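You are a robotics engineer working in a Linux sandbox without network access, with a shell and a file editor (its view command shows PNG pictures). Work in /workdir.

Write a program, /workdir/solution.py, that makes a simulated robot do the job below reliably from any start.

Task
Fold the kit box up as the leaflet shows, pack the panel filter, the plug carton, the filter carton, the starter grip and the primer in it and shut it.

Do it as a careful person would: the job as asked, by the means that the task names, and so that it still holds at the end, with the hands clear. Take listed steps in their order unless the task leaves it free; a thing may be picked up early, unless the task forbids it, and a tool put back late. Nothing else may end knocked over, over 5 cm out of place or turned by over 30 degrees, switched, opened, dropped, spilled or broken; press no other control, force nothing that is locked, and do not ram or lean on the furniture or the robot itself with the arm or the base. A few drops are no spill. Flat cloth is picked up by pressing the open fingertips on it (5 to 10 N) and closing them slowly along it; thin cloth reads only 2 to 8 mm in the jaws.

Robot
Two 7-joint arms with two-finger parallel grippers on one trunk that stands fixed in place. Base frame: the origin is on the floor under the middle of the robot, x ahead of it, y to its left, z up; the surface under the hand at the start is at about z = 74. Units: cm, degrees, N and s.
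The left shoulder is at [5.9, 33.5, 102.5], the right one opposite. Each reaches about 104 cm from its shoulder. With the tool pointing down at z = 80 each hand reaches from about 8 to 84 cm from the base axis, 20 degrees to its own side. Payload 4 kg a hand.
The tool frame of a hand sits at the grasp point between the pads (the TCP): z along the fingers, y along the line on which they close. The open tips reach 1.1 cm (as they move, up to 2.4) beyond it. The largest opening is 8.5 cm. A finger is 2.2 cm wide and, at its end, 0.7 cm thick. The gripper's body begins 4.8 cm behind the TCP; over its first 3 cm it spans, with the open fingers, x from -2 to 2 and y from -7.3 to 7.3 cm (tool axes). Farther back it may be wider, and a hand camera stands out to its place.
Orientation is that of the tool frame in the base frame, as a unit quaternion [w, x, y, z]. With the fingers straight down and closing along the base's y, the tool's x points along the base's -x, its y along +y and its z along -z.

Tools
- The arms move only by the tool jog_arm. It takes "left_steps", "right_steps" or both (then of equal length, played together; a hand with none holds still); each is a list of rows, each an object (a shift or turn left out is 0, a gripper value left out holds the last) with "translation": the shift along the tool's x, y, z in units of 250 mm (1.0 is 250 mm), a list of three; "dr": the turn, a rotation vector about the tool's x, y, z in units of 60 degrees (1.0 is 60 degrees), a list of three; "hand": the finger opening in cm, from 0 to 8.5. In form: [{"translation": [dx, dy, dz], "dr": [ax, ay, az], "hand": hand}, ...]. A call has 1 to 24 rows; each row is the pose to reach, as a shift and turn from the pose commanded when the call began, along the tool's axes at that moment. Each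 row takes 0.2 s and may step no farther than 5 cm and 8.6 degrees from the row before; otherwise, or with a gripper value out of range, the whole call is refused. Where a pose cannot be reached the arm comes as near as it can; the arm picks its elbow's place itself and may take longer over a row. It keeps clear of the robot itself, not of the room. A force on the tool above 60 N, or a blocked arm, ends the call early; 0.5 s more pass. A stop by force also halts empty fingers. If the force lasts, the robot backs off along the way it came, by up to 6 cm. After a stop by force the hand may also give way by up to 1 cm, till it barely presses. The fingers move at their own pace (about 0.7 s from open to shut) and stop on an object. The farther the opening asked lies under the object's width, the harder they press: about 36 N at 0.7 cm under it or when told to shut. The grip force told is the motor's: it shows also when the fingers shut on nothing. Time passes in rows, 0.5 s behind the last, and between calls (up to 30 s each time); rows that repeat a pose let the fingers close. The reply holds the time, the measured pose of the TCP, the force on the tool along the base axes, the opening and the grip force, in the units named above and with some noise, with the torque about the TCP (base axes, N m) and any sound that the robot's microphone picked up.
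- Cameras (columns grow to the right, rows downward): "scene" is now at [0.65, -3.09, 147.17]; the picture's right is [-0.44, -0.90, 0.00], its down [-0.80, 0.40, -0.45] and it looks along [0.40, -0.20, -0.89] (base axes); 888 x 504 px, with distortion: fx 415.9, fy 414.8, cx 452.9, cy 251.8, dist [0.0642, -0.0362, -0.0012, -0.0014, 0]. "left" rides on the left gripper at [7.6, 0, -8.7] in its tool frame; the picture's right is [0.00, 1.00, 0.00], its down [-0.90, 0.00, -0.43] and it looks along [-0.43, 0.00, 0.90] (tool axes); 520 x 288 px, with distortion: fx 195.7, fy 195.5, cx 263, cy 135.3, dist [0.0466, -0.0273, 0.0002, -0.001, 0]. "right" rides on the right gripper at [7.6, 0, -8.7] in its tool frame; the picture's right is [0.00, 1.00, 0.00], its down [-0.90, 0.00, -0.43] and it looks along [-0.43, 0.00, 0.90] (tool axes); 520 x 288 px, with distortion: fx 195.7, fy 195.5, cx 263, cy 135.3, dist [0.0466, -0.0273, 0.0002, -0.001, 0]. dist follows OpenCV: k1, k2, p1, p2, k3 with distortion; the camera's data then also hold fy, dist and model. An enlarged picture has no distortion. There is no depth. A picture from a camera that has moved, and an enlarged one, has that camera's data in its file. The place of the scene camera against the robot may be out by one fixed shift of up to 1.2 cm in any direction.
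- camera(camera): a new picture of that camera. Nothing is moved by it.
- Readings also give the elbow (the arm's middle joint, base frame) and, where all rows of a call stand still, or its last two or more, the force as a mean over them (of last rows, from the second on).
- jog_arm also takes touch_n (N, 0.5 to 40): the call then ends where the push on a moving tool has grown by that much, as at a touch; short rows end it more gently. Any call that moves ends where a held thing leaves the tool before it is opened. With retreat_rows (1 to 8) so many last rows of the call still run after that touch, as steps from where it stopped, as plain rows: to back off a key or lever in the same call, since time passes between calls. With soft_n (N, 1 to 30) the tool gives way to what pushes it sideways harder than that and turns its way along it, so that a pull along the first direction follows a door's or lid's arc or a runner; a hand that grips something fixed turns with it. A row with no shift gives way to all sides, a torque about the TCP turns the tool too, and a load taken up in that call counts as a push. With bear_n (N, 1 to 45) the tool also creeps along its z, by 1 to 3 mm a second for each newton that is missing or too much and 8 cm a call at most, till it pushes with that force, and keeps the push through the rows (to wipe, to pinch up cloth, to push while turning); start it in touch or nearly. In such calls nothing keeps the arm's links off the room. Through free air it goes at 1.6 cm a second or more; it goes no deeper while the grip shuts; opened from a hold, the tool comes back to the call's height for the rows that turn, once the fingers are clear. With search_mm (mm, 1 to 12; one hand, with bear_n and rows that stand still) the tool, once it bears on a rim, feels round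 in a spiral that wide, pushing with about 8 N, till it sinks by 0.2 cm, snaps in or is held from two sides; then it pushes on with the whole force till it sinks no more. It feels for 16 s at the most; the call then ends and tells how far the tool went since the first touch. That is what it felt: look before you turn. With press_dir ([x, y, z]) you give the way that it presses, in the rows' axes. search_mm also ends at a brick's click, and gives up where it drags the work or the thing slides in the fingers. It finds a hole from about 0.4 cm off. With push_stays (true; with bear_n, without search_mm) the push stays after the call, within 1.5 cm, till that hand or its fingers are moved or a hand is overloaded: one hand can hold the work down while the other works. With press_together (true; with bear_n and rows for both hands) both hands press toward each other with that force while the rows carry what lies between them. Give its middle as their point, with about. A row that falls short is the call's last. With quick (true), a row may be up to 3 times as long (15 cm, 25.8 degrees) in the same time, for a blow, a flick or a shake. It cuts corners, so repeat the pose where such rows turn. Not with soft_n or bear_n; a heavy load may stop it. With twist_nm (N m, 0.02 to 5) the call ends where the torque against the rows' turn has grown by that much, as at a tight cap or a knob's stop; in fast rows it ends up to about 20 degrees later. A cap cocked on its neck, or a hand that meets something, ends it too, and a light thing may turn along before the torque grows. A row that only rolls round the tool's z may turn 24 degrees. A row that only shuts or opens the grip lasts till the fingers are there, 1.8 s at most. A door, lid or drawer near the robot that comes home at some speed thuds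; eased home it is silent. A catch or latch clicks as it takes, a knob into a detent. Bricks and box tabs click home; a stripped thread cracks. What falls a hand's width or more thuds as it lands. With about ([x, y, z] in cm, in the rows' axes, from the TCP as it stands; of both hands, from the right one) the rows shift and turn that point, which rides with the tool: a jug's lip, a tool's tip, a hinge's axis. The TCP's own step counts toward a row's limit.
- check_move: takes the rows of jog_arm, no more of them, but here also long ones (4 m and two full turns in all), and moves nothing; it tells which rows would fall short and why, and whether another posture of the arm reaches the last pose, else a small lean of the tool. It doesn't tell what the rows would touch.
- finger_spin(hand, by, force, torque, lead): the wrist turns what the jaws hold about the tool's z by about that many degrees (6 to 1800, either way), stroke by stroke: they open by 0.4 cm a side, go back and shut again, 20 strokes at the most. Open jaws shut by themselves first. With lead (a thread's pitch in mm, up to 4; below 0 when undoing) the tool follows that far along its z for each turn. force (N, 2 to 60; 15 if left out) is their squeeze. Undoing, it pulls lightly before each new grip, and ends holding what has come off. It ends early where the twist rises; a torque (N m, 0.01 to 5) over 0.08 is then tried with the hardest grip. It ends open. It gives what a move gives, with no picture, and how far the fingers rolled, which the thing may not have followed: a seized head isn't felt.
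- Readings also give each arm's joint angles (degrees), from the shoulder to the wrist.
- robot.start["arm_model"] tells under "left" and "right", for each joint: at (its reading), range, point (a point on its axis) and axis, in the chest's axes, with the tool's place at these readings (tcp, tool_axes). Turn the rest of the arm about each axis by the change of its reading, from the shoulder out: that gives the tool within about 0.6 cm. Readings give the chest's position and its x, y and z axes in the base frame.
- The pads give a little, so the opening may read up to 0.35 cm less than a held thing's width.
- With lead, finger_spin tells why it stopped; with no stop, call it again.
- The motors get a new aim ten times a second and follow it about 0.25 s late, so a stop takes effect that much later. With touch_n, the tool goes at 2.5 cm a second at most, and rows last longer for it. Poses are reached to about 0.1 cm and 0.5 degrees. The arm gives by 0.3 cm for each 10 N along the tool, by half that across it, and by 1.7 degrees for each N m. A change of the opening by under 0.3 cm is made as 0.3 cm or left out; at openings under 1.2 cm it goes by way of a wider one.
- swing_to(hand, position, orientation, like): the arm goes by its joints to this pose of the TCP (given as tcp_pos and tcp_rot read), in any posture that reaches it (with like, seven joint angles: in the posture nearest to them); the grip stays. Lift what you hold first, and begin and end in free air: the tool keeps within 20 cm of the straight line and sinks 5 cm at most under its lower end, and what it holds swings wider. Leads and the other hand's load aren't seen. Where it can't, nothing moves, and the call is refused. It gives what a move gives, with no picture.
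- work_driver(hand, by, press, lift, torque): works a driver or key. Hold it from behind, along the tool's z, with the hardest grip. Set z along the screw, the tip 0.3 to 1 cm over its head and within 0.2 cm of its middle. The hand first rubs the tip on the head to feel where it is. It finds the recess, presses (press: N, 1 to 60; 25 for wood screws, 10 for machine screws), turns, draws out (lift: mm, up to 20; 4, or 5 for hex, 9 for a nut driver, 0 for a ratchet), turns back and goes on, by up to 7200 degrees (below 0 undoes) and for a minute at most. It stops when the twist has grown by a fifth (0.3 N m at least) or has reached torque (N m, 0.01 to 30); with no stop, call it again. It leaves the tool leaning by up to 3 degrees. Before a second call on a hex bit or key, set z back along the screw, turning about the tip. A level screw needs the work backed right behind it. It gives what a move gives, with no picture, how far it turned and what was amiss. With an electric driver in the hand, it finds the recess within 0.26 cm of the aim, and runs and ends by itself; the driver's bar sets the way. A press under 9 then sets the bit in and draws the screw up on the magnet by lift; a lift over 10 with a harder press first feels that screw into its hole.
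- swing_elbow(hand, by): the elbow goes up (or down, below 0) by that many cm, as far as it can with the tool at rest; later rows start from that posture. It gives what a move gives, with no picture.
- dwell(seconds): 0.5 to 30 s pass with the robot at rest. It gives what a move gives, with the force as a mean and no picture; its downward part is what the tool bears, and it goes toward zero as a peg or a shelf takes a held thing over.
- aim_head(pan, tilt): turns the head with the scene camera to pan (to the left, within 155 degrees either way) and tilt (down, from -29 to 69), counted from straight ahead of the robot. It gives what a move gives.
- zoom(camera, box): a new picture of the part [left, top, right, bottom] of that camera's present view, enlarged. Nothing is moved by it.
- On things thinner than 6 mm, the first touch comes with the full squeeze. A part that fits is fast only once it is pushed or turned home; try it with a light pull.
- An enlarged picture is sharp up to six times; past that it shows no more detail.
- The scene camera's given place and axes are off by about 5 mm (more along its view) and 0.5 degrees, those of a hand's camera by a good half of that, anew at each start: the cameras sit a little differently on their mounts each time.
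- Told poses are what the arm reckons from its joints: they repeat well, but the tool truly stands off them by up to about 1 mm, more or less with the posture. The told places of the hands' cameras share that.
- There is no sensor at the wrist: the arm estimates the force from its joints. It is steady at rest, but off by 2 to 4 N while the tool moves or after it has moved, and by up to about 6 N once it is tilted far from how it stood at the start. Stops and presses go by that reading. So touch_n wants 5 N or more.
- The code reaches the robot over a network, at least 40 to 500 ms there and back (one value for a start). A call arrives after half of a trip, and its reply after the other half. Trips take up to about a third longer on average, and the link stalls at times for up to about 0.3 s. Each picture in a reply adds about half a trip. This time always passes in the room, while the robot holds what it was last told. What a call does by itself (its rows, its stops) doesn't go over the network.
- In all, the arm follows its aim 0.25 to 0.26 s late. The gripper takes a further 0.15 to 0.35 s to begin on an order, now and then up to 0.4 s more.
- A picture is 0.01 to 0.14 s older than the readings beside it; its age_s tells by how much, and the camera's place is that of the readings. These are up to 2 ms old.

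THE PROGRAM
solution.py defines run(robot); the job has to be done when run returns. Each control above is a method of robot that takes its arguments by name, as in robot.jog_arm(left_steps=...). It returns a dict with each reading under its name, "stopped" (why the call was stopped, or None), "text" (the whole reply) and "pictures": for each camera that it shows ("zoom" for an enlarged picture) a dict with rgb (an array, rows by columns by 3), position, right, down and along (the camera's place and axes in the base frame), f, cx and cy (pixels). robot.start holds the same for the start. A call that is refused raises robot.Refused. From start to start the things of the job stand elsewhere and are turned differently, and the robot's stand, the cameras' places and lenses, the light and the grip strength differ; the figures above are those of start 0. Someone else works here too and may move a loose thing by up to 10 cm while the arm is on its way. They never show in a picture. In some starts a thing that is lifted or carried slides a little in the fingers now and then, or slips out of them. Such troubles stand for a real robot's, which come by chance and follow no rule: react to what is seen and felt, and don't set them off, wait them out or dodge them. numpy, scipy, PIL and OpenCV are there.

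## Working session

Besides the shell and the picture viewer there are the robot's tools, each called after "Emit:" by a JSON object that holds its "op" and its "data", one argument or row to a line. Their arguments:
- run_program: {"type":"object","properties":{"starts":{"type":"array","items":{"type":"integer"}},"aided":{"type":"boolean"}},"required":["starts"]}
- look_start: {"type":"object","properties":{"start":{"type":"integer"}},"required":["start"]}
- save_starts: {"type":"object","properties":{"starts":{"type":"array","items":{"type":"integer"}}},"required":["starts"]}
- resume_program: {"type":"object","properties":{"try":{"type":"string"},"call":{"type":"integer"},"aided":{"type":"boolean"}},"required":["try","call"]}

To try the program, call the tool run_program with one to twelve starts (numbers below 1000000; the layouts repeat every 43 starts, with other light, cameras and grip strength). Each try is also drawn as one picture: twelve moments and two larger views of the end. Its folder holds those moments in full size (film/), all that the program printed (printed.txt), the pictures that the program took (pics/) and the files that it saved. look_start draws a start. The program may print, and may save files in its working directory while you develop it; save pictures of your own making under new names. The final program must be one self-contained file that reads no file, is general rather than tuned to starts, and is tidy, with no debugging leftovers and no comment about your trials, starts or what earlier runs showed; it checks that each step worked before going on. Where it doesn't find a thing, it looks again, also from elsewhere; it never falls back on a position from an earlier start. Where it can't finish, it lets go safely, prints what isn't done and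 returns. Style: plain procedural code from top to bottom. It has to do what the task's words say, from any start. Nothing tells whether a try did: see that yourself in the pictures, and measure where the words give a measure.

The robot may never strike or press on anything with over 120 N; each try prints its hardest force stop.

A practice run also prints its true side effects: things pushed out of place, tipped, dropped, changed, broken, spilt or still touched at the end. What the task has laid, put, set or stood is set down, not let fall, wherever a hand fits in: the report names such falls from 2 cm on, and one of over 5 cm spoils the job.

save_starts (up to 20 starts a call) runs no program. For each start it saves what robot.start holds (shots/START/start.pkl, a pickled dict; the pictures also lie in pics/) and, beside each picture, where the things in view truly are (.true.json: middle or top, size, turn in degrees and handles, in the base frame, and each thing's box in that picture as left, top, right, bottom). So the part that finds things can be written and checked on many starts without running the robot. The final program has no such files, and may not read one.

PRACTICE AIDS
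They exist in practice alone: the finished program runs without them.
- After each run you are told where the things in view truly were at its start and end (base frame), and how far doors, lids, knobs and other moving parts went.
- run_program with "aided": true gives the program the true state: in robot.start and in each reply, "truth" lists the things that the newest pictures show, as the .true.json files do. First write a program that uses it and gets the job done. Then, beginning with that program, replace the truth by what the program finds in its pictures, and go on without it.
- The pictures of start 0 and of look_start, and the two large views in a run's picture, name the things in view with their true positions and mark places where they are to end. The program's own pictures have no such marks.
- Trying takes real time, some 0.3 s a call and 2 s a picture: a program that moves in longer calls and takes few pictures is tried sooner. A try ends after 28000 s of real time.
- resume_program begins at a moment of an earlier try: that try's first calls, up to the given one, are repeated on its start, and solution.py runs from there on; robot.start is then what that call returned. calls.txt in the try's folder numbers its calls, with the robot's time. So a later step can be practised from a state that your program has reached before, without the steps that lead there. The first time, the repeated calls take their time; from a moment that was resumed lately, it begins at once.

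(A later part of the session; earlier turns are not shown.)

```bash
cd /workdir; cat dev/f1_head.py dev/f2_vis.py
```

```text
"""Fold the kit box, pack the five parts in it and shut it.

Lengths are in cm, angles in degrees and forces in N. The box frame has its origin on the table
under the middle of the box's floor, X to the right, Y towards the lid and Z up.
"""
from functools import partial

import cv2
import numpy as np
from scipy.ndimage import map_coordinates
from scipy.optimize import least_squares
from scipy.spatial import cKDTree
from scipy.spatial.transform import Rotation

TABLE = 74.0
CARD = 0.3
SIDE = {'left': -1, 'right': 1}
OTHER = {'left': 'right', 'right': 'left'}


def mirrored(half):
    return half + [(-x, y) for x, y in half[::-1]]


# Panel: (parent, a point on its crease, the crease's direction, its outline in the flat blank).
PANELS = {
    'floor': (None, (0, 0), (1, 0), mirrored([(9.65, -7.17), (9.65, 7.15)])),
    'front wall': ('floor', (0, -7.17), (-1, 0), mirrored([(9.75, -7.17), (9.75, -12.09)])),
    'wall top': ('front wall', (0, -12.09), (-1, 0), mirrored([(9.35, -12.09), (9.35, -12.73)])),
    'inner wall': ('wall top', (0, -12.73), (-1, 0), mirrored(
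        [(3.5, -17.45), (3.7, -17.8), (6.8, -17.8), (7.0, -17.45), (9.05, -17.45), (9.35, -12.73)])),
    'back wall': ('floor', (0, 7.15), (1, 0), mirrored([(9.62, 7.15), (9.62, 12.05)])),
    'lid': ('back wall', (0, 12.05), (1, 0), mirrored([(9.18, 12.05), (9.18, 25.31)])),
    'flap': ('lid', (0, 25.31), (1, 0), mirrored([(8.65, 25.31), (7.55, 29.45)])),
}
RIGHT_PANELS = {
    'side': ('floor', (9.65, 0), (0, -1), [(9.65, -6.82), (14.55, -6.82), (14.55, 6.82), (9.65, 6.82)]),
    'front ear': ('side', (0, -6.82), (-1, 0),
                  [(9.95, -6.82), (14.35, -6.82), (14.35, -10.75), (13.35, -12.75), (9.95, -12.75)]),
    'back ear': ('side', (0, 6.82), (1, 0),
                 [(9.95, 6.82), (14.35, 6.82), (14.35, 10.45), (13.35, 12.45), (9.95, 12.45)]),
    'wing': ('lid', (9.18, 0), (0, -1), [(9.18, 12.65), (10.2, 12.8), (11.3, 13.7), (12.4, 15.2),
                                         (13.3, 17.1), (13.3, 23.1), (9.18, 24.7)]),
}
PANELS.update({
    f'{hand} {name}': (f'{hand} side' if parent == 'side' else parent, (s * px, py), (ax, s * ay),
                       [(s * x, y) for x, y in outline])
    for hand, s in SIDE.items()
    for name, (parent, (px, py), (ax, ay), outline) in RIGHT_PANELS.items()})

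# Part: its length, width and height as it lies.
PARTS = {'plug carton': (8.0, 2.2, 2.2), 'starter grip': (6.8, 3.2, 1.8), 'panel filter': (7.0, 4.8, 2.0),
         'filter carton': (6.2, 3.0, 2.2), 'primer': (2.8, 2.8, 2.2)}

# Part: where it goes in the box (X, Y, direction of its length), in the order of packing.
SLOTS = {'plug carton': (-3.9, 3.6, 0), 'starter grip': (4.4, 3.15, 0), 'panel filter': (-4.6, -1.6, 90),
         'filter carton': (5.3, -2.0, 90), 'primer': (0.8, -1.7, 0)}

# What each stage of the work needs round the box; all but 'front' also count mirrored.
#   spots:  rectangles (X, X, Y, Y) on the table that the fingers need free
#   wrists: wrist positions that both arms (max) or one of them (min) must reach
#   balls:  room (X, Y, Z, radius) that the hands take up, to be kept off the leaflet
#   front:  (Y, least distance from the table's edge, least distance ahead of the robot)
STAGES = {
    'walls': {'spots': [(14, 16.5, -1.2, 1.2), (0, 1.2, -19.4, -17)], 'wrists': [((7, 11, 34.5), max)],
              'balls': [(17, 9, 14, 12), (24, 0, 30, 13)], 'front': (-17.8, 0, 29.7)},
    'lid': {'spots': [(13, 15.3, 18.8, 21.2), (0, 5.2, 29, 31.4), (0, 12, -10, 7)],
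            'wrists': [((14.5, 20, 33.3), max), ((4, 30.5, 33.3), min)],
            'balls': [(13, 22, 12, 12), (20, 20, 30, 8), (24, -6, 26, 12)], 'front': (-7.3, 1, 33)},
    'shutting': {'spots': [(0, 12, -10, 7), (0, 11, 7, 25)], 'wrists': [((14, 26.5, 47), min)],
                 'balls': [(8, 26, 28, 12), (24, -8, 24, 13)], 'front': (-7.3, 4, 36)},
}

# What is known so far: the robot's last readings, the commanded poses, the cameras' mount errors,
# the table's colour in each camera, the box's pose and folds, and the places of the other things.
known = {}


# ---------------------------------------------------------------- geometry

def unit(v):
    v = np.asarray(v, float)
    return v / np.linalg.norm(v, axis=-1, keepdims=True)


def cos(a):
    return np.cos(np.radians(a))


def sin(a):
    return np.sin(np.radians(a))


def rot(axis, angle):
    return Rotation.from_rotvec(unit(axis) * angle, degrees=True).as_matrix()


def frame(position, axes=np.eye(3)):
    pose = np.eye(4)
    pose[:3, :3], pose[:3, 3] = axes, position
    return pose


def carry(pose, points):
    return np.asarray(points, float) @ pose[:3, :3].T + pose[:3, 3]


def on_table(place):
    """The frame of a place (x, y, yaw) on the table."""
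    return frame([place[0], place[1], TABLE], rot([0, 0, 1], place[2]))


def crease(name, angle):
    _, point, direction, _ = PANELS[name]
    point, turn = np.array([*point, CARD / 2]), rot([*direction, 0], angle)
    return frame(point - turn @ point, turn)


def panel_frames(place, folds):
    """Where each panel of the flat blank goes; with 'tipped' the tray is raised instead of the lid."""
    frames = {None: on_table(place)}
    if folds.get('tipped'):
        frames[None] = frames[None] @ crease('back wall', -folds['back wall'])
    for name, (parent, *_) in PANELS.items():
        frames[name] = frames[parent] @ crease(name, folds[name]) if folds.get(name) else frames[parent]
    return frames


def around(outline, step):
    """Points along a closed outline, and the outline's direction at each."""
    corners = np.array(outline, float)
    points, directions = [], []
    for a, b in zip(corners, np.roll(corners, -1, 0)):
        count = max(1, round(np.linalg.norm(b - a) / step))
        points += [a + (b - a) * (i + 0.5) / count for i in range(count)]
        directions += [unit(b - a)] * count
    return np.array(points), np.array(directions)


def at_height(points, z):
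    return np.column_stack([points, np.full(len(points), z)])


RIMS = {name: around(panel[3], 0.6) for name, panel in PANELS.items()}


def balls_along(a, b, radius):
    centres = np.linspace(a, b, 2 + int(2 * np.linalg.norm(np.subtract(a, b)) / radius))
    return at_height(centres, radius)


def reach(width):
    """How far the fingertips stand beyond the TCP at this opening."""
    return np.sqrt(5.715 ** 2 - (width / 2 - 0.5) ** 2) - 3.315


def finger_balls(width):
    """Balls (x, y, z, radius; tool frame) that stand for the fingers and their links."""
    h, end = width / 2, reach(width)
    chains = [((h + 0.65, end - 0.6), (h + 0.65, end - 4.2), 0.5, 0.65),
              ((h + 0.8, end - 4.5), (h + 2.5, end - 5.2), 1.1, 0.7), ((h + 2.3, end - 5.3), (4.9, -6.8), 0.5, 1.2)]
    return np.vstack([balls_along((p * x, q * a[0], a[1]), (p * x, q * b[0], b[1]), radius)
                      for a, b, x, radius in chains for p in (-1, 1) for q in (-1, 1)])


HAND_BALLS = np.vstack([balls_along((0, -2, -7), (0, 2, -7), 2.3), balls_along((0, 0, -11.5), (0, 0, -31), 4.6),
                        balls_along((7.8, 0, -10.2), (5, 0, -13), 2.5), balls_along((5, -2.5, -16), (5, 2.5, -16), 2.7)])


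def shoulder(hand):
    return np.array([5.9, -33.5 * SIDE[hand], 102.5])


# ---------------------------------------------------------------- pictures

def placed(picture, error):
    """The picture with its camera's place corrected by a mount error (shift and turn, own axes)."""
    axes = unit([picture['right'], picture['down'], picture['along']]).T
    return {**picture, 'eye': picture['position'] + axes @ error[:3],
            'axes': axes @ Rotation.from_rotvec(error[3:6], degrees=True).as_matrix()}


def prepared(picture, camera):
    """Add the camera's corrected place, what the arms hide, and the colours against the table's."""
    picture = {**placed(picture, known['mounts'][camera]), 'camera': camera}
    picture['hidden'] = hidden_by_arms(picture)
    logs = np.log(cv2.GaussianBlur(picture['rgb'].astype(np.float32), (0, 0), 0.7) + 4)
    if camera not in known['greys']:
        bench = at_height(around([(35, -45), (85, -45), (85, 45), (35, 45)], 2)[0], TABLE)
        seen = logs[(painted(picture, [bench]) > 0) & ~picture['hidden']]
        warmth = seen[:, 0] - seen[:, 2]
        known['greys'][camera] = np.median(seen[warmth < np.percentile(warmth, 15) + 0.2], 0)
    logs = logs - known['greys'][camera]
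    picture['warmth'] = logs[..., 0] - logs[..., 2]
    picture['green'] = logs[..., 1] - (logs[..., 0] + logs[..., 2]) / 2
    picture['light'] = logs.mean(-1)
    picture['card'] = np.clip((picture['warmth'] - 0.08) / 0.24, 0, 1) * (picture['warmth'] < 0.8)
    return picture


def project(picture, points):
    local = (np.asarray(points, float) - picture['eye']) @ picture['axes']
    depth = np.maximum(local[..., 2], 0.5)
    x, y = local[..., 0] / depth, local[..., 1] / depth
    if picture.get('dist') is not None:
        k1, k2, p1, p2, k3 = picture['dist']
        r2 = np.minimum(x * x + y * y, 2.6)
        gain = 1 + k1 * r2 + k2 * r2 ** 2 + k3 * r2 ** 3
        x, y = (x * gain + 2 * p1 * x * y + p2 * (r2 + 2 * x * x),
                y * gain + 2 * p2 * x * y + p1 * (r2 + 2 * y * y))
    return np.stack([picture['cx'] + picture['f'] * x, picture['cy'] + picture.get('fy', picture['f']) * y], -1)


def sample(layer, pixels, outside=0.0):
    return map_coordinates(np.asarray(layer, np.float32), [pixels[..., 1], pixels[..., 0]], order=1, cval=outside)


def painted(picture, polygons):
    """A mask of these polygons in space as the picture would show them."""
    mask = np.zeros(picture['rgb'].shape[:2], np.uint8)
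    for polygon in polygons:
        cv2.fillPoly(mask, [np.round(np.clip(project(picture, polygon), -4e3, 4e3) * 8).astype(np.int32)], 1, shift=3)
    return mask


def hidden_by_arms(picture):
    """A mask of the arms, each taken as a chain of balls."""
    mask = np.zeros(picture['rgb'].shape[:2], np.uint8)
    for hand in SIDE:
        tool, elbow = measured(hand), known['reading'][hand + '_elbow']
        balls = finger_balls(opening(hand))
        if picture['camera'] != hand:
            arm = np.vstack([balls_along(carry(tool, [0, 0, -31]), elbow, 7), balls_along(elbow, shoulder(hand), 7)])
            balls = np.vstack([balls, HAND_BALLS, np.column_stack([carry(np.linalg.inv(tool), arm[:, :3]), arm[:, 3]])])
        centres = carry(tool, balls[:, :3])
        depths = (centres - picture['eye']) @ picture['axes'][:, 2]
        for pixel, depth, radius in zip(project(picture, centres), depths, balls[:, 3] * 1.1 + 0.3):
            if depth > radius:
                cv2.circle(mask, tuple(int(v) for v in pixel), int(radius * picture['f'] / depth), 1, -1)
    return mask > 0


def look(camera):
    reply = note(known['robot'].camera(camera=camera))
    known['views'][camera] = {key: value for key, value in reply['pictures'][camera].items() if key != 'rgb'}
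    return prepared(reply['pictures'][camera], camera)


def look_closer(points):
    """An enlarged picture from the scene camera that holds these points."""
    view = known['views']['scene']
    pixels = project(placed(view, known['mounts']['scene']), points)
    middle = (pixels.max(0) + pixels.min(0)) / 2
    half = max(np.ptp(pixels[:, 0]) / 1.76, np.ptp(pixels[:, 1])) / 2 * np.array([1.76, 1])
    low, high = np.maximum(middle - half, 0), np.minimum(middle + half, known['scene size'])
    reply = note(known['robot'].zoom(camera='scene', box=[int(v) for v in (*low, *high)]))
    return prepared(reply['pictures']['zoom'], 'scene')


def top_view(picture, layer, xs, ys, z):
    """A layer of the picture laid out on the level plane z; rows run along x, columns along y."""
    grid = np.stack(np.broadcast_arrays(xs[:, None], ys[None, :], z), -1)
    return sample(layer, project(picture, grid))


# ---------------------------------------------------------------- finding the box

def box_faces(place, folds):
    frames = panel_frames(place, folds)
    faces = []
    for name, panel in PANELS.items():
        low, high = (carry(frames[name], at_height(panel[3], z)) for z in (0, CARD))
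        faces += [low, high] + [[low[i - 1], low[i], high[i], high[i - 1]] for i in range(len(low))]
    return faces


def card_votes(picture):
    return np.where(picture['hidden'], 0, 2 * picture['card'] - 1).astype(np.float32)


def search_box(picture, folds, yaws):
    """The place at which the box's shadow figure covers the most card and the least else."""
    step, half = 0.4, 90
    xs, ys = np.arange(-6, 116, step), np.arange(-76, 76, step)
    votes = top_view(picture, card_votes(picture), xs, ys, TABLE)
    around_here = known.get('box', (50, 0))
    best = (-np.inf, None)
    for yaw in yaws:
        figure = np.zeros((2 * half + 1, 2 * half + 1), np.uint8)
        for face in box_faces([*around_here[:2], yaw], folds):
            rays = np.array(face) - picture['eye']
            spots = picture['eye'] + rays * (TABLE - picture['eye'][2]) / rays[:, 2:]
            cv2.fillPoly(figure, [np.round((spots[:, :2] - around_here[:2]) / step + half)[:, ::-1].astype(np.int32)], 1)
        fringe = cv2.dilate(figure, np.ones((9, 9), np.uint8))
        scores = cv2.matchTemplate(votes, 2 * figure.astype(np.float32) - fringe, cv2.TM_CCORR)
        i, j = np.unravel_index(scores.argmax(), scores.shape)
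        if scores[i, j] > best[0]:
            best = (scores[i, j], np.array([xs[i + half], ys[j + half], yaw]))
    return best[1]


def edge_marks(picture, place, folds, span):
    """Pair the box's outer edges with the card's edges in the picture, up to span cm away.

    Gives the panels, the points on them, the pixels found, the edges' normals, and the share of
    the edges in view that was found.
    """
    frames = panel_frames(place, folds)
    figure = cv2.morphologyEx(painted(picture, box_faces(place, folds)), cv2.MORPH_CLOSE, np.ones((3, 3)))
    names, points, pixels, normals = [], [], [], []
    for name, (rim, directions) in RIMS.items():
        low, high = (project(picture, carry(frames[name], at_height(rim, z))) for z in (0, CARD))
        ahead = project(picture, carry(frames[name], at_height(rim + 0.1 * directions, 0))) - low
        for turn in (1, -1):
            normal = turn * unit(ahead[:, ::-1] * [1, -1] + 1e-9)
            upper = ((high - low) * normal).sum(1) > 0
            names += [name] * len(rim)
            points.append(at_height(rim, upper * CARD))
            pixels.append(np.where(upper[:, None], high, low))
            normals.append(normal)
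    names, points, pixels, normals = np.array(names), np.vstack(points), np.vstack(pixels), np.vstack(normals)
    scale = picture['f'] / np.linalg.norm(frames[None][:3, 3] - picture['eye'])
    steps = np.arange(-round(2 * span * scale) - 6, round(2 * span * scale) + 7) / 2
    lines = pixels[:, None] + steps[:, None] * normals[:, None]
    model = sample(figure, lines)
    outer = (model[:, steps >= 1.5].max(1) < 0.5) & (model[:, steps <= -1.5].min(1) > 0.5)
    outer &= sample(picture['hidden'], lines, 1).max(1) == 0
    card = sample(picture['card'], lines)
    offsets = (card.sum(1) - len(steps) / 2) / 2
    mismatch = np.abs(card - (steps < offsets[:, None])).sum(1) / 2
    found = outer & (card[:, :3].min(1) > 0.7) & (card[:, -3:].max(1) < 0.3) & (mismatch < 1.5 + 0.1 * span * scale)
    pixels = pixels + offsets[:, None] * normals
    return names[found], points[found], pixels[found], normals[found], found.sum() / max(outer.sum(), 1)


def edge_errors(picture, place, folds, marks):
    names, points, pixels, normals, _ = marks
    frames = panel_frames(place, folds)
    spots = np.zeros_like(points)
    for name in set(names):
        spots[names == name] = carry(frames[name], points[names == name])
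    return ((project(picture, spots) - pixels) * normals).sum(1)


def calibrate(pictures, place):
    """Fit the flat blank's place and the three cameras' mount errors to all these pictures at once."""
    cameras = list(known['mounts'])
    doubts = np.array([[0.8 if camera == 'scene' else 0.3] * 3 + [0.5 if camera == 'scene' else 0.3] * 3 + [1]
                       for camera in cameras])

    def corrected(values):
        errors = dict(zip(cameras, values[3:].reshape(doubts.shape)))
        return [(placed(p, errors[p['camera']]), errors[p['camera']][6]) for p in pictures]

    def misfit(values):
        return np.concatenate([edge_errors(p, values[:3], {}, m) + blur for (p, blur), m in zip(corrected(values), marks)]
                              + [values[3:] / doubts.ravel()])

    values = np.r_[place, np.zeros(doubts.size)]
    for span in (2, 1, 0.5, 0.4):
        marks = [edge_marks(p, values[:3], {}, span) for p, _ in corrected(values)]
        values = least_squares(misfit, values, loss='soft_l1').x
    if min(m[4] for m in marks) < 0.7 or np.median(np.abs(misfit(values))) > 0.6:
        raise RuntimeError('the pictures of the blank do not agree')
    known['box'] = values[:3]
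    known['mounts'] = dict(zip(cameras, values[3:].reshape(doubts.shape)[:, :6]))


def fit_box(picture, place, folds):
    """Refine the box's place; the folds that are not flat may give a little. Also tells how well it fits."""
    loose = [name for name, angle in folds.items() if angle]
    start = values = np.r_[place, [folds[name] for name in loose]]
    doubts = np.r_[1, 1, 4, np.full(len(loose), 1.5)]

    def bent(values):
        return {**folds, **dict(zip(loose, values[3:]))}

    def misfit(values):
        return np.append(edge_errors(picture, values[:3], bent(values), marks), (values - start) / doubts)

    for span in (1.5, 0.8, 0.4):
        marks = edge_marks(picture, values[:3], bent(values), span)
        values = least_squares(misfit, values, loss='soft_l1', x_scale=doubts, max_nfev=8).x
    return values[:3], marks[4] * min(1, len(marks[0]) / 40)


def fold_angle(picture, name, angles):
    """The one of these angles at which a panel best explains the card's outline and its dark cut edges."""
    scale = picture['f'] / np.linalg.norm(on_table(known['box'])[:3, 3] - picture['eye'])
    size = 2 * round(0.35 * scale) + 1
    cuts = cv2.morphologyEx(picture['light'].astype(np.float32), cv2.MORPH_BLACKHAT, np.ones((size, size)))
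    cuts = cv2.GaussianBlur(np.minimum(cuts, 0.5) * ~picture['hidden'] * (picture['card'] > 0.5), (0, 0), 0.1 * scale)
    votes = card_votes(picture)
    scores = []
    for angle in angles:
        folds = {**known['folds'], name: angle}
        rim = carry(panel_frames(known['box'], folds)[name], at_height(RIMS[name][0], CARD / 2))
        scores.append((votes * painted(picture, box_faces(known['box'], folds))).sum() / scale ** 2
                      + 2 * sample(cuts, project(picture, rim)).sum())
    return float(angles[int(np.argmax(scores))])


def box_points(margin=0.0):
    """Points on all the box's edges, or on the table round them."""
    frames = panel_frames(known['box'], known['folds'])
    points = np.vstack([carry(frames[name], at_height(rim, CARD / 2)) for name, (rim, _) in RIMS.items()])
    return np.vstack([points + [dx * margin, dy * margin, 0] for dx, dy in ((1, 1), (1, -1), (-1, 1), (-1, -1))])


def locate_box():
    """Measure where the box is now. Gives the picture."""
    picture = look_closer(box_points(4))
    place, fit = fit_box(picture, known['box'], known['folds'])
    if fit < 0.5:
        known['box'] = search_box(look('scene'), known['folds'], known['box'][2] + np.arange(-45, 46, 3))
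        picture = look_closer(box_points(4))
        place, fit = fit_box(picture, known['box'], known['folds'])
    if fit < 0.4:
        raise RuntimeError('the box is not seen as it should be')
    known['box'] = place
    return picture


def measure_fold(name, low, high):
    """Look how far a panel stands now, and remember it."""
    picture = locate_box()
    known['folds'][name] = fold_angle(picture, name, np.arange(low, high + 1, 2))
    return known['folds'][name]
```

```bash
cd /workdir; cat dev/f3_parts.py dev/f4_move.py
```

```text
# ---------------------------------------------------------------- finding the parts and the leaflet

def ray_hits(picture, pixels, z):
    """Where the rays through these pixels meet the level plane z."""
    lens = np.array([[picture['f'], 0, picture['cx']], [0, picture.get('fy', picture['f']), picture['cy']], [0, 0, 1]])
    dist = np.array(picture['dist'] if picture.get('dist') is not None else np.zeros(5), float)
    flat = cv2.undistortPoints(np.asarray(pixels, float).reshape(-1, 1, 2), lens, dist)[:, 0]
    rays = at_height(flat, 1) @ picture['axes'].T
    return picture['eye'] + rays * (z - picture['eye'][2]) / np.minimum(rays[:, 2:], -0.05)


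def block(x0, x1, y0, y1, z0, z1, bevel=0.0):
    corners = np.array([(x, y, z) for x in (x0, x1) for y in (y0, y1) for z in (z0, z1)])
    inward = bevel * np.sign(corners.mean(0) - corners)
    return np.vstack([corners + inward * keep for keep in 1 - np.eye(3)])


def part_pieces(name):
    """The coloured shape of a part, as convex pieces about the middle of its foot."""
    length, width, height = PARTS[name]
    if name == 'primer':
        return [np.array([(r * cos(a), r * sin(a), z) for a in range(0, 360, 20)
                          for r, z in ((1.15, 0.3), (1.15, 1.05), (1.0, 1.6), (0.6, 2.02), (0, 2.15))])]
    if name == 'starter grip':
        return [block(-3.4, 3.4, -0.2, 1.6, 0, height, 0.3), block(-0.75, 0.75, -1.6, 0, 0.1, height - 0.1, 0.3)]
    return [block(-length / 2, length / 2, -width / 2, width / 2, 0, height)]


def part_colour(picture, name):
    warmth, green, light = picture['warmth'], picture['green'], picture['light']
    return {'plug carton': (warmth < -0.4) & (green < 0.2),
            'filter carton': (green > 0.3) & (warmth < 0.3),
            'panel filter': (warmth > 0.62) & (green > -0.2 * warmth) & (green < 0),
            'primer': (warmth > 0.5) & (green < -0.27 * warmth),
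            'starter grip': (light < -0.42) & (np.abs(warmth) < 0.3) & (np.abs(green) < 0.2)}[name]


def fit_part(picture, name, contour, z):
    """The place that gives a part this outline in the picture, and how well the two overlap."""
    pieces = part_pieces(name)
    corners = np.vstack(pieces)
    directions = np.array([(cos(a), sin(a)) for a in range(0, 360, 10)]).T
    extents = (contour @ directions).max(0)

    def seen(points, place):
        return project(picture, carry(on_table(place), points) + [0, 0, z])

    def errors(values):
        return np.append((seen(corners, values) @ directions).max(0) + values[3] - extents, values[3])

    spots = ray_hits(picture, contour, TABLE + z + PARTS[name][2] / 2)[:, :2]
    fits = [least_squares(errors, [*spots.mean(0), yaw, 0], x_scale=[1, 1, 10, 1], max_nfev=15)
            for yaw in range(0, {'primer': 1, 'starter grip': 360}.get(name, 180), 45)]
    place = min(fits, key=lambda fit: fit.cost).x[:3]
    blob, model = np.zeros((2, *picture['light'].shape), np.uint8)
    cv2.fillPoly(blob, [contour if name == 'starter grip' else cv2.convexHull(contour)], 1)
    for piece in pieces:
        cv2.fillPoly(model, [cv2.convexHull(np.round(seen(piece, place)).astype(np.int32))], 1)
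    return place, (blob & model).sum() / (blob | model).sum()


def find_part(picture, name, z=0.0):
    """The place (x, y, yaw) of a part that lies z above the table in full view, or None."""
    mask = (part_colour(picture, name) & ~picture['hidden']).astype(np.uint8)
    if name in ('starter grip', 'primer'):
        mask = cv2.morphologyEx(mask, cv2.MORPH_OPEN, np.ones((3, 3)))
    mask = cv2.morphologyEx(mask, cv2.MORPH_CLOSE, np.ones((13, 13) if name == 'panel filter' else (5, 5)))
    blind = cv2.dilate(picture['hidden'].astype(np.uint8), np.ones((3, 3)), borderValue=1)
    length, width, height = PARTS[name]
    best = (None, 0.72)
    for contour in cv2.findContours(mask, cv2.RETR_EXTERNAL, cv2.CHAIN_APPROX_NONE)[0]:
        contour = contour[:, 0]
        if len(contour) < 16 or blind[contour[:, 1], contour[:, 0]].mean() > 0.05:
            continue
        spots = ray_hits(picture, contour, TABLE + z + height / 2)[:, :2]
        area = cv2.contourArea(cv2.convexHull(spots.astype(np.float32)))
        if 0.3 < area / (length * width) < 3.5 and 15 < spots[:, 0].mean() < 100 and abs(spots[:, 1].mean()) < 70:
            best = max(best, fit_part(picture, name, contour, z), key=lambda fit: fit[1])
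    return best[0]


def find_leaflet(picture):
    """Points on the standing leaflet, raised from the line on which its white face meets the table."""
    xs, ys = np.arange(30, 110, 0.5), np.arange(-65, 65, 0.5)
    white = (picture['light'] > 0.25) & (np.abs(picture['warmth']) < 0.25) & ~picture['hidden']
    mask = (top_view(picture, white, xs, ys, TABLE) > 0.5).astype(np.uint8)
    mask = cv2.morphologyEx(cv2.morphologyEx(mask, cv2.MORPH_CLOSE, np.ones((3, 3))), cv2.MORPH_OPEN, np.ones((3, 3)))
    points = [np.array([[200.0, 0, TABLE]])]
    for contour in cv2.findContours(mask, cv2.RETR_EXTERNAL, cv2.CHAIN_APPROX_NONE)[0]:
        hull = cv2.approxPolyDP(cv2.convexHull(contour), 2, True)[:, 0]
        if cv2.contourArea(hull) < 600:
            continue
        corners = np.column_stack([xs[hull[:, 1]], ys[hull[:, 0]]])
        for a, b in zip(corners, np.roll(corners, -1, 0)):
            inward = unit((b - a)[::-1] * [1, -1])
            inward *= np.sign(inward @ (corners.mean(0) - a))
            if inward[0] > 0.7 and np.linalg.norm(b - a) > 10:
                points += [at_height(np.linspace(a, b, 25) + depth * inward, TABLE + min(29, 4.3 * depth, 2.3 * (20 - depth)))
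                           for depth in np.r_[0:7:0.4, 7:20:0.8]]
    return np.vstack(points)


def find_table_edge(picture):
    """How far ahead the table begins: the farthest step up in brightness in front of the work."""
    xs = np.arange(15, 42, 0.25)
    table = np.where(picture['card'] > 0.3, 0, picture['light'])
    light = np.median(top_view(picture, table, xs, np.arange(-35.0, 35), TABLE), 1)
    steps = np.flatnonzero(light[3:] - light[:-3] > 0.25)
    return xs[steps.max() + 1] if len(steps) else xs[0]


# ---------------------------------------------------------------- moving the hands

def note(reply):
    if 'left_tcp_pos' in reply:
        known['reading'] = reply
        known['clicks'] += sum(line.count('click') for line in reply['text'].splitlines() if line.startswith('heard'))
    return reply


def measured(hand):
    w, x, y, z = known['reading'][hand + '_tcp_rot']
    return frame(known['reading'][hand + '_tcp_pos'], Rotation.from_quat([x, y, z, w]).as_matrix())


def opening(hand):
    return float(np.clip(known['reading'][hand + '_grip_width'], 0, 8.5))


def force(hand):
    """The force on a hand, along the box's axes."""
    return on_table(known['box'])[:3, :3].T @ known['reading'][hand + '_contact_force']


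def fingertip(hand):
    """Where the middle between a hand's fingertips is, in the box frame."""
    return carry(np.linalg.inv(on_table(known['box'])) @ measured(hand), [0, 0, reach(opening(hand))])


def lean(right=0.0, back=0.0, camera=(0, 1, 0)):
    """Tool axes that point down and by these angles towards +X and +Y, with the camera on the given side."""
    z = unit([sin(right) / cos(right), sin(back) / cos(back), -1])
    x = unit(camera - z * (z @ camera))
    return np.column_stack([x, np.cross(z, x), z])


def tip(point, axes, width=0.0, place=None):
    """The TCP's pose that puts the fingertips at a point of the box frame (or of another place's frame)."""
    return on_table(known['box'] if place is None else place) @ frame(point - axes[:, 2] * reach(width), axes)


def rows_between(starts, goals, step, turn):
    """Poses from the starts to the goals, equally many for each hand and none too far from the last."""
    shifts = {hand: goals[hand][:3, 3] - starts[hand][:3, 3] for hand in goals}
    turns = {hand: Rotation.from_matrix(starts[hand][:3, :3].T @ goals[hand][:3, :3]).as_rotvec() for hand in goals}
    count = max(int(np.ceil(max(np.linalg.norm(shifts[hand]) / step, np.degrees(np.linalg.norm(turns[hand])) / turn,
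                                0.5) - 1e-6)) for hand in goals)
    return [{hand: frame(starts[hand][:3, 3] + shifts[hand] * t,
                         starts[hand][:3, :3] @ Rotation.from_rotvec(turns[hand] * t).as_matrix()) for hand in goals}
            for t in np.arange(1, count + 1) / count]


def jog_row(start, pose, width):
    change = np.linalg.inv(start) @ pose
    row = {'translation': (change[:3, 3] / 25).tolist(),
           'dr': (Rotation.from_matrix(change[:3, :3]).as_rotvec(degrees=True) / 60).tolist()}
    return row if width is None else {**row, 'hand': float(width)}


def move_both(paths, step=3.0, turn=8.0, hold=0, **options):
    """Move hands along their paths: lists of poses or of (pose, opening). Tells whether a touch ended it."""
    aims = known['aims']
    rows, last = [], dict(aims)
    for i in range(max(len(path) for path in paths.values())):
        stops = {hand: path[min(i, len(path) - 1)] for hand, path in paths.items()}
        stops = {hand: stop if isinstance(stop, tuple) else (stop, None) for hand, stop in stops.items()}
        goals = {hand: stop[0] for hand, stop in stops.items()}
        rows += [{hand: (row[hand], stops[hand][1]) for hand in row} for row in rows_between(last, goals, step, turn)]
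        last = goals
    rows += rows[-1:] * hold
    for first in range(0, len(rows), 24):
        batch = rows[first:first + 24]
        steps = {hand + '_steps': [jog_row(aims[hand], *row[hand]) for row in batch] for hand in paths}
        reply = note(known['robot'].jog_arm(**steps, **options))
        aims.update({hand: batch[-1][hand][0] for hand in paths})
        if reply['stopped'] or 'out of reach' in reply['text']:
            aims.update({hand: measured(hand) for hand in SIDE})
            if 'left the tool' in reply['text'] or (reply['stopped'] and 'touch_n' in options):
                return True
            raise RuntimeError(reply['stopped'] or 'a pose is out of reach')
    return False


def move(hand, path, **options):
    return move_both({hand: path}, **options)


def grip(hand, width, hold=1):
    move(hand, [(known['aims'][hand], width)], hold=hold)


def heading(hand, axes):
    """The camera's side in the base frame: 0 towards the robot, 90 inward, 180 away, 270 outward."""
    x = axes[:, 0] - axes[2, 0] / (axes[2, 2] - 1) * (axes[:, 2] - [0, 0, 1])
    return (SIDE[hand] * (180 - np.degrees(np.arctan2(x[1], x[0]))) + 35) % 360 - 35


def headed(hand, angle, z=(0, 0, -1)):
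    """Tool axes along z with the camera at this heading."""
    z = unit(z)
    x = np.array([-cos(angle), SIDE[hand] * sin(angle), 0])
    x = x - (x @ z) / (1 - z[2]) * (z - [0, 0, 1])
    return np.column_stack([x, np.cross(z, x), z])


def flight(hand, goal, height):
    """A path up to a height above the table, across and down to the goal.

    The hand turns the way that does not wind the wrist up, at the end that is farther from the leaflet.
    """
    start = known['aims'][hand]
    ends = np.array([[*pose[:2, 3], max(pose[2, 3], TABLE + height + 2)] for pose in (start, goal)])
    first, last = (heading(hand, pose[:3, :3]) for pose in (start, goal))
    room = cKDTree(known['leaflet']).query(ends)[0]
    turning = [0, 1] if room.min() > 18 else [0.5, 1] if room[0] < room[1] else [0, 0.5]
    count = max(2, int(np.linalg.norm(ends[1] - ends[0]) / 4.4) + 1, int(abs(last - first) / 7.5) + 1)
    path = []
    for t in np.arange(count + 1) / count:
        u = np.interp(t, turning, [0, 1])
        path.append(frame(ends[0] + t * (ends[1] - ends[0]),
                          headed(hand, first + u * (last - first), (1 - u) * start[:3, 2] + u * goal[:3, 2])))
    return path + [goal]


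def clear_height():
    """A height at which the fingertips pass over the box, keeping in front of a raised lid."""
    return 17 if known['folds'].get('tipped') else 11


def travel(hand, goal, width=None, height=None, hold=0):
    path = flight(hand, goal, height or clear_height())
    move(hand, path[:1] + [(pose, width) for pose in path[1:]], step=4.5, hold=hold)


def beside_box(hand):
    axes = headed(hand, np.clip(heading(hand, known['aims'][hand][:3, :3]), 90, 250))
    return frame(carry(on_table(known['box']), [SIDE[hand] * 24, -6, clear_height() + 7]), axes)


def beside_table(hand):
    axes = headed(hand, np.clip(heading(hand, known['aims'][hand][:3, :3]), 0, 180))
    return frame([33, -48 * SIDE[hand], TABLE + 26], axes)


def park(*hands, where=beside_box):
    """Lift these hands off the work and take them out of the way and out of the picture."""
    move_both({hand: flight(hand, where(hand), clear_height()) for hand in hands}, step=4.5)
    for hand in hands:
        known['holding'].pop(hand, None)


def lower(hand, goal):
    """Go down the last stretch to a pose that should be free; stop and rise again if it is not."""
    start = known['aims'][hand]
    if move(hand, [goal], step=0.5, hold=1, touch_n=9):
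        move(hand, [start])
        raise RuntimeError('something is in the way of the %s hand' % hand)
```

```bash
cd /workdir; cat dev/f5_pack.py dev/dbg.py
```

```text
# ---------------------------------------------------------------- handling the parts

def look_for_parts(names):
    """Find these parts with the scene camera, turning the head and then asking the hands' cameras if need be."""
    park(*SIDE, where=beside_table)
    missing = list(names)
    for pan in (0, 30, -30):
        if pan:
            note(known['robot'].aim_head(pan=pan, tilt=60))
        picture = look('scene')
        for name in list(missing):
            place = find_part(picture, name)
            if place is not None:
                known['parts'][name] = place
                missing.remove(name)
        if not missing:
            break
    if pan:
        note(known['robot'].aim_head(pan=0, tilt=55))
        look('scene')
    for hand, x, y in ((hand, x, y) for hand in SIDE for x, y in ((known['box'][0], known['box'][1] - 7 * SIDE[hand]),
                                                                   (52, -22 * SIDE[hand]))):
        if missing:
            travel(hand, frame([x, y, TABLE + 22], headed(hand, 270)), 8.5, height=20)
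            missing = [name for name in missing if name not in spot_parts(hand, missing)]
            park(hand, where=beside_table)
    if missing:
        raise RuntimeError('not found: ' + ', '.join(missing))


def in_box(place):
    """A place on the table, told in the box frame."""
    return np.append(carry(np.linalg.inv(on_table(known['box'])), [*place[:2], TABLE])[:2], place[2] - known['box'][2])


def floor_under(place):
    """How far above the table a thing rests at this place."""
    x, y, _ = in_box(place)
    return CARD if abs(x) < 9.5 and abs(y) < 7 else 0.0


def spot_parts(hand, names):
    """Note the places of those of the parts that this hand's camera shows whole. Gives their names."""
    picture = look(hand)
    seen = []
    for name in names:
        place = find_part(picture, name)
        if place is not None and floor_under(place):
            place = find_part(picture, name, CARD)
        if place is not None:
            known['parts'][name] = place
            seen.append(name)
    return seen


def part_points(name, place=None):
    """Points on the top and on the sides of a part."""
    place = known['parts'][name] if place is None else place
    length, width, height = PARTS[name]
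    outline = around(mirrored([(length / 2, -width / 2), (length / 2, width / 2)]), 0.4)[0]
    if name == 'primer':
        outline = 1.3 * unit(outline)
    points = np.vstack([at_height(outline * size, z) for size, z in ((1, 1), (1, height), (0.5, height))])
    return carry(on_table(place), points + [0, 0, floor_under(place)])


def obstacles(but):
    return cKDTree(np.vstack([box_points(), known['leaflet']]
                             + [part_points(name) for name in known['parts'] if name != but]))


def clearance(things, pose, width):
    balls = np.vstack([finger_balls(width), HAND_BALLS])
    return (things.query(carry(pose, balls[:, :3]), distance_upper_bound=8)[0] - balls[:, 3]).min()


def strain(hand, pose):
    """By how much a pose lies outside what the arm reaches with ease."""
    wrist = carry(pose, [0, 0, -31])
    distance = np.linalg.norm(wrist - shoulder(hand))
    across = SIDE[hand] * wrist[1] - max(0.0, wrist[0] - 26)
    return max(0.0, distance - 71.5, 25 - distance, across / 2)


def raised(pose, by):
    return frame(pose[:3, 3] + [0, 0, by], pose[:3, :3])


def plan_grasp(name, lengthwise=False):
    """The best way to take a part from above: (hand, pose, its width there, opening), or None if it is hemmed in."""
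    place = known['parts'][name]
    things = obstacles(name)
    turns = range(0, 360, 30 if name == 'primer' else 90 if lengthwise else 180)
    shifts = (0,) if name in ('primer', 'starter grip') else (0, 1, -1, 2, -2)
    choices = []
    for turn, shift, pitch, slack in ((t, s, p, k) for t in turns for s in shifts for p in (0, 15, -15) for k in (1.8, 0.8)):
        width = 2.3 if name == 'primer' else PARTS[name][turn % 180 == 0]
        height = floor_under(place) + (0.55 if name == 'primer' else 0.7) + 1.1 * abs(sin(pitch))
        axes = rot([0, 0, 1], turn) @ lean(pitch, 0, (1, 0, 0))
        pose = tip([shift * (turn % 180 == 0), 0, height], axes, width, place)
        wide = min(8.5, width + slack)
        room = min(clearance(things, raised(pose, up), wide) for up in (0, 3, 7))
        for hand in SIDE:
            side = heading(hand, pose[:3, :3])
            if room > -0.05 and 0 < side < 290:
                cost = (3 * max(0, 0.6 - room) + 0.4 * abs(shift) + abs(pitch) / 12 + (slack < 1) + 0.2 * width
                        + max(0, abs(side - 135) - 90) / 50 + 0.02 * SIDE[hand] * place[1]
                        + 2 * max(strain(hand, pose), strain(hand, raised(pose, 8))))
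                choices.append((cost, hand, pose, width, wide))
    return min(choices, key=lambda choice: choice[0])[1:] if choices else None


def in_hand(hand, name, held):
    """Whether the hand's camera shows the part between the fingers."""
    picture = look(hand)
    shape = np.vstack([carry(measured(hand) @ held, piece) for piece in part_pieces(name)])
    mask = np.zeros(picture['light'].shape, np.uint8)
    cv2.fillPoly(mask, [cv2.convexHull(np.round(project(picture, shape)).astype(np.int32))], 1)
    return part_colour(picture, name)[mask > 0].mean() > 0.12 and known['reading'][hand + '_finger_force'] > 3


def pick(name, lengthwise=False):
    """Take a part and lift it a little. Gives the hand and the part's frame in the tool's."""
    hovering = None
    for _ in range(5):
        plan = plan_grasp(name, lengthwise)
        if plan is None:
            if lengthwise:
                raise RuntimeError('there is no room for the fingers round the ' + name)
            others = [other for other in known['parts'] if other != name]
            gaps = [cKDTree(part_points(other)).query(part_points(name))[0].min() for other in others]
            nearest = others[int(np.argmin(gaps))]
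            set_aside(nearest if min(gaps) < 2.5 and nearest not in known['packed'] else name)
            hovering = None
            continue
        hand, pose, width, wide = plan
        above = raised(pose, 8)
        if hovering == hand and np.linalg.norm(known['aims'][hand][:3, 3] - above[:3, 3]) < 2.5:
            break
        if hovering == OTHER[hand] or np.linalg.norm(known['aims'][OTHER[hand]][:2, 3] - pose[:2, 3]) < 30:
            park(OTHER[hand], where=beside_table)
        travel(hand, above, 8.5, height=19 if in_box(known['parts'][name])[1] > 5 else 10, hold=1)
        hovering = hand
        if name not in spot_parts(hand, [other for other in PARTS if other not in known['packed']]):
            look_for_parts([name])
            hovering = None
    else:
        raise RuntimeError('the %s does not stay where it is seen' % name)
    travel(hand, above, wide, height=7, hold=2)
    move(hand, [raised(pose, 2.6)])
    lower(hand, pose)
    grip(hand, width - 0.25, hold=2)
    place = known['parts'].pop(name)
    yaw = np.degrees(np.arctan2(pose[1, 0], pose[0, 0]))
    held = np.linalg.inv(pose) @ raised(on_table([*place[:2], yaw if name == 'primer' else place[2]]), floor_under(place))
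    known['carried'] = (hand, name, held)
    move(hand, [raised(pose, 2.9)], step=1, hold=1)
    if not in_hand(hand, name, held):
        raise RuntimeError('the %s is not in the hand' % name)
    return hand, held


def carry_to(hand, name, held, pose):
    """Carry a part to above this pose: low over the table, round the raised lid and just over the walls."""
    box = on_table(known['box'])
    start = known['aims'][hand]
    x, y, _ = carry(np.linalg.inv(box), start[:3, 3])
    side = np.sign(x) * max(abs(x), 20)
    path = [frame(carry(box, [side, back, 0]), start[:3, :3]) for back in (y, 5)] if y > 8 and floor_under(pose[:3, 3]) else []
    known['aims'][hand] = path[-1] if path else start
    path = [start] + path + flight(hand, pose, 0)[:-1]
    known['aims'][hand] = start
    over = -(start[:3, :3] @ held[:3, 3])[2]
    for i, stop in enumerate(path):
        outside = np.maximum(np.abs(in_box(stop[:3, 3])[:2]) - [9.8, 7.3], 0)
        walls = 6.1 if known['folds'].get('left side') else 2.9
        path[i] = frame([*stop[:2, 3], TABLE + over + np.interp(np.linalg.norm(outside), [7, 11], [walls, 2.9])], stop[:3, :3])
    if move(hand, path, hold=1) or not in_hand(hand, name, held):
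        raise RuntimeError('the %s slipped out of the hand' % name)


def put(hand, name, held, place):
    """Set the held part down at a place (or half a turn round) and take the hand up off it."""
    poses = [raised(on_table(place + [0, 0, turn]), floor_under(place)) @ np.linalg.inv(held) for turn in (0, 180)]
    things = obstacles(name)
    pose = min(poses, key=lambda pose: abs(heading(hand, pose[:3, :3]) - 150) / 100 + strain(hand, pose)
               - 3 * min(0.2, clearance(things, pose, opening(hand) + 0.5)))
    carry_to(hand, name, held, pose)
    move(hand, [raised(pose, 3)], step=1.5, hold=1)
    move(hand, [raised(pose, -0.1)], step=0.4, hold=1, touch_n=7)
    short = measured(hand)[2, 3] - pose[2, 3]
    if short > 1.4:
        raise RuntimeError('the %s rests on something' % name)
    grip(hand, min(8.5, opening(hand) + 0.7), hold=2)
    known['carried'] = None
    known['parts'][name] = place
    move(hand, [raised(pose, 3), raised(pose, 7), (raised(pose, 11), 8.5)], step=1.5, hold=3)


def free_place(name, near, taken):
    """The nearest place on the bare table that leaves room round a part."""
    things = cKDTree(np.vstack([taken, box_points()[:, :2], known['leaflet'][:, :2]]
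                               + [part_points(other)[:, :2] for other in known['parts'] if other != name]))
    places = np.array([(x, y) for x in np.arange(max(known['edge'] + 8, 34), 66, 2) for y in np.arange(-44, 45, 2)])
    costs = np.linalg.norm(places - near[:2], axis=1) + 10 * np.maximum(0, 9 - things.query(places)[0])
    costs += [100 * (floor_under([*place, 0]) > 0) for place in places]
    return np.append(places[costs.argmin()], near[2])


def set_aside(name, taken=np.zeros((0, 2))):
    place = free_place(name, known['parts'][name], taken)
    hand, held = pick(name, lengthwise=True)
    put(hand, name, held, place)
    spot_parts(hand, [name])
    park(hand, where=beside_table)


def slot_of(name):
    x, y, direction = SLOTS[name]
    return np.append(carry(on_table(known['box']), [x, y, 0])[:2], known['box'][2] + direction)


def well_packed(name):
    """Whether a part lies near its slot and clear of where the wings and the flap go in."""
    x, y, _ = carry(np.linalg.inv(on_table(known['box'])), part_points(name)).T
    near = np.linalg.norm(known['parts'][name][:2] - slot_of(name)[:2]) < 1.2
    return near and np.abs(x).max() < 8.4 and -5.5 < y.min() and y.max() < 5.7


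def pack(name):
    if name not in known['parts']:
        look_for_parts([name])
    hand, held = pick(name)
    locate_box()
    put(hand, name, held, slot_of(name))
    if name not in spot_parts(hand, [name]):
        del known['parts'][name]
    park(hand)
    if name not in known['parts'] or not well_packed(name):
        raise RuntimeError('the %s does not lie in its place' % name)
    known['packed'].append(name)


# ================= development harness (not part of the final program)
import pickle, copy, time, base64, sys
RESUME = None
STOP = None
TRIES = 4
DBG = {'n': 0, 'snaps': {}, 'truth': {}, 'fresh': {}, 'k': 0, 'log': open('log.txt', 'w')}
def dlog(*a): print(DBG['n'], *a, file=DBG['log'], flush=True)
def r1(v, d=1): return np.round(np.asarray(v, float), d).tolist()
def short(n): return ''.join(w[0] for w in n.split())
def snap(): return copy.deepcopy({k: v for k, v in known.items() if k not in ('robot', 'reading')})
class Proxy:
    def __init__(s, robot): s.r = robot; s.start = robot.start; s.Refused = robot.Refused
    def __getattr__(s, k):
        def f(**kw):
            DBG['snaps'][DBG['n']] = pickle.dumps({a: b for a, b in snap().items() if a != 'leaflet'}); DBG['n'] += 1
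            r = getattr(s.r, k)(**kw)
            if r.get('pictures'):
                DBG['fresh'] = {t['name']: t for t in r.get('truth') or []}; DBG['truth'].update(DBG['fresh'])
            ex = [l for l in r['text'].split('\n') if l.startswith(('stopped', 'heard')) or 'out of reach' in l]
            if ex: dlog('  TXT', ' / '.join(ex)[:260])
            if k == 'jog_arm' and 'box' in known:
                known['reading'] = r; st = [f.name for f in __import__('traceback').extract_stack()]
                who = [x for x in st if x not in ('f', 'move', 'move_both', 'w', '<module>')][-2:]
                dlog('   .', '/'.join(who), *[f"{h[0]}{r1(fingertip(h))} F{r1(force(h), 0)} w{r[h + '_grip_width']}/{r[h + '_finger_force']:.0f}" for h in SIDE if h + '_steps' in kw or h in known['holding']])
            return r
        return f
def tfolds(): return {n[8:].replace('left lid wing', 'left wing').replace('right lid wing', 'right wing').replace('lid flap', 'flap'): t['now'] for n, t in DBG['fresh'].items() if 'now' in t}
def keep(tag, picture, **more):
    DBG['k'] += 1; name = f"v{DBG['n']:03d}_{DBG['k']}_{tag}"
    raw = {k: v for k, v in picture.items() if k not in ('rgb', 'warmth', 'green', 'light', 'card', 'hidden')}
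    pickle.dump(dict(picture=raw, png=cv2.imencode('.png', picture['rgb'])[1], known={a: b for a, b in snap().items() if a != 'leaflet'},
                     reading={k: v for k, v in known['reading'].items() if k.startswith(('left_', 'right_'))}, truth=DBG['fresh'], **more), open(name + '.pkl', 'wb'))
def wrap(name, after):
    g = globals()[name]
    def w(*a, **k):
        r = g(*a, **k); after(r, *a, **k); return r
    globals()[name] = w
def _loc(pic):
    b = DBG['fresh'].get('kit box'); o = f"LOC {r1(known['box'])}"
    if b:
        c = carry(panel_frames(known['box'], known['folds'])['floor'], [0, 0, .15])
        o += f" err{r1(c - b['centre'])} yaw{known['box'][2] - b['yaw']:.1f} | " + ' '.join(f"{short(n)}={a:.0f}" for n, a in tfolds().items() if abs(a) > 1.5)
    dlog(o)
wrap('locate_box', _loc)
wrap('fit_box', lambda r, p, place, folds: (keep('fit', p, place=place), dlog(f'   fit {r[1]:.2f}') if r[1] < 0.8 else 0))
wrap('fold_angle', lambda r, p, n, angles: (dlog(f"ANG {n} {r} true {tfolds().get(n)}"), keep('ang', p, name=n, angles=angles)))
def _part(r, p, n, z=0):
    t = DBG['fresh'].get(n)
    if r is None:
        if t and p['camera'] == 'scene': dlog('PART', n, 'missed in scene'); keep('part', p, name=n)
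    elif t:
        e = np.linalg.norm(r[:2] - t['centre'][:2]); a = 0 if n == 'primer' else (r[2] - t['yaw'] + 90) % 180 - 90
        if e > 0.25 or abs(a) > 2.5: dlog(f"PART {n} {p['camera']} z{z} err {e:.2f} {a:.1f} tilt {t['tilt']}"); keep('part', p, name=n)
wrap('find_part', _part)
wrap('choose_place', lambda r, st: dlog('PLACE', r1(known['box']), '->', r1(r[0]), [str(x) for x in r[1]], 'edge', known['edge']))
wrap('plan_grasp', lambda r, n, l=False: dlog('GRASP', n, r and (r[0], r1(r[1][:3, 3]), round(heading(r[0], r[1][:3, :3])), r1(r[1][:3, 2], 2), r[2], r[3])))
wrap('in_hand', lambda r, h, n, held: dlog('HELD', n, r, *(lambda t: [r1(carry(np.linalg.inv(measured(h)), t['centre']) - carry(held, [0, 0, PARTS[n][2] / 2])), t['tilt']] if t else [])(DBG['fresh'].get(n))))
wrap('well_packed', lambda r, n: dlog('PACKED', n, r, r1(in_box(known['parts'][n]))))
wrap('calibrate', lambda r, p, pl: dlog('CAL', {c: r1(v, 2) for c, v in known['mounts'].items()}))
_print = print
def print(*a, **k):
    if 'file' not in k: _print(DBG['n'], *a); dlog('PRINT', *a)
    else: _print(*a, **k)
def run(robot):
    p = Proxy(robot); begin(p); first = 0
    def step_of(i, what, step):
        def s():
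            DBG['tries'] = DBG.get('tries', {}); DBG['tries'][i] = DBG['tries'].get(i, 0) + 1
            if DBG['tries'][i] > TRIES: raise SystemExit
            dlog('=== STEP', i, what, f"t={known['reading'].get('t', 0):.0f}"); known['step'] = i; step()
        return what, s
    try:
        if RESUME:
            if 'left_tcp_pos' not in robot.start: known['reading'] = robot.dwell(seconds=0.5); DBG['n'] += 1
            known.update(RESUME['known']); DBG['n'] += RESUME['n']; first = RESUME['step']
        if 'custom' in globals(): custom()
        else: work_through([step_of(i, *s) for i, s in enumerate(STEPS)][first:STOP])
    except SystemExit: print('stopped by harness')
    finally:
        DBG['snaps'][DBG['n']] = pickle.dumps({a: b for a, b in snap().items() if a != 'leaflet'})
        pickle.dump({'snaps': DBG['snaps'], 'leaflet': known['leaflet']}, open('states.pkl', 'wb')); print(f"end t={known['reading'].get('t', 0):.0f}")
```

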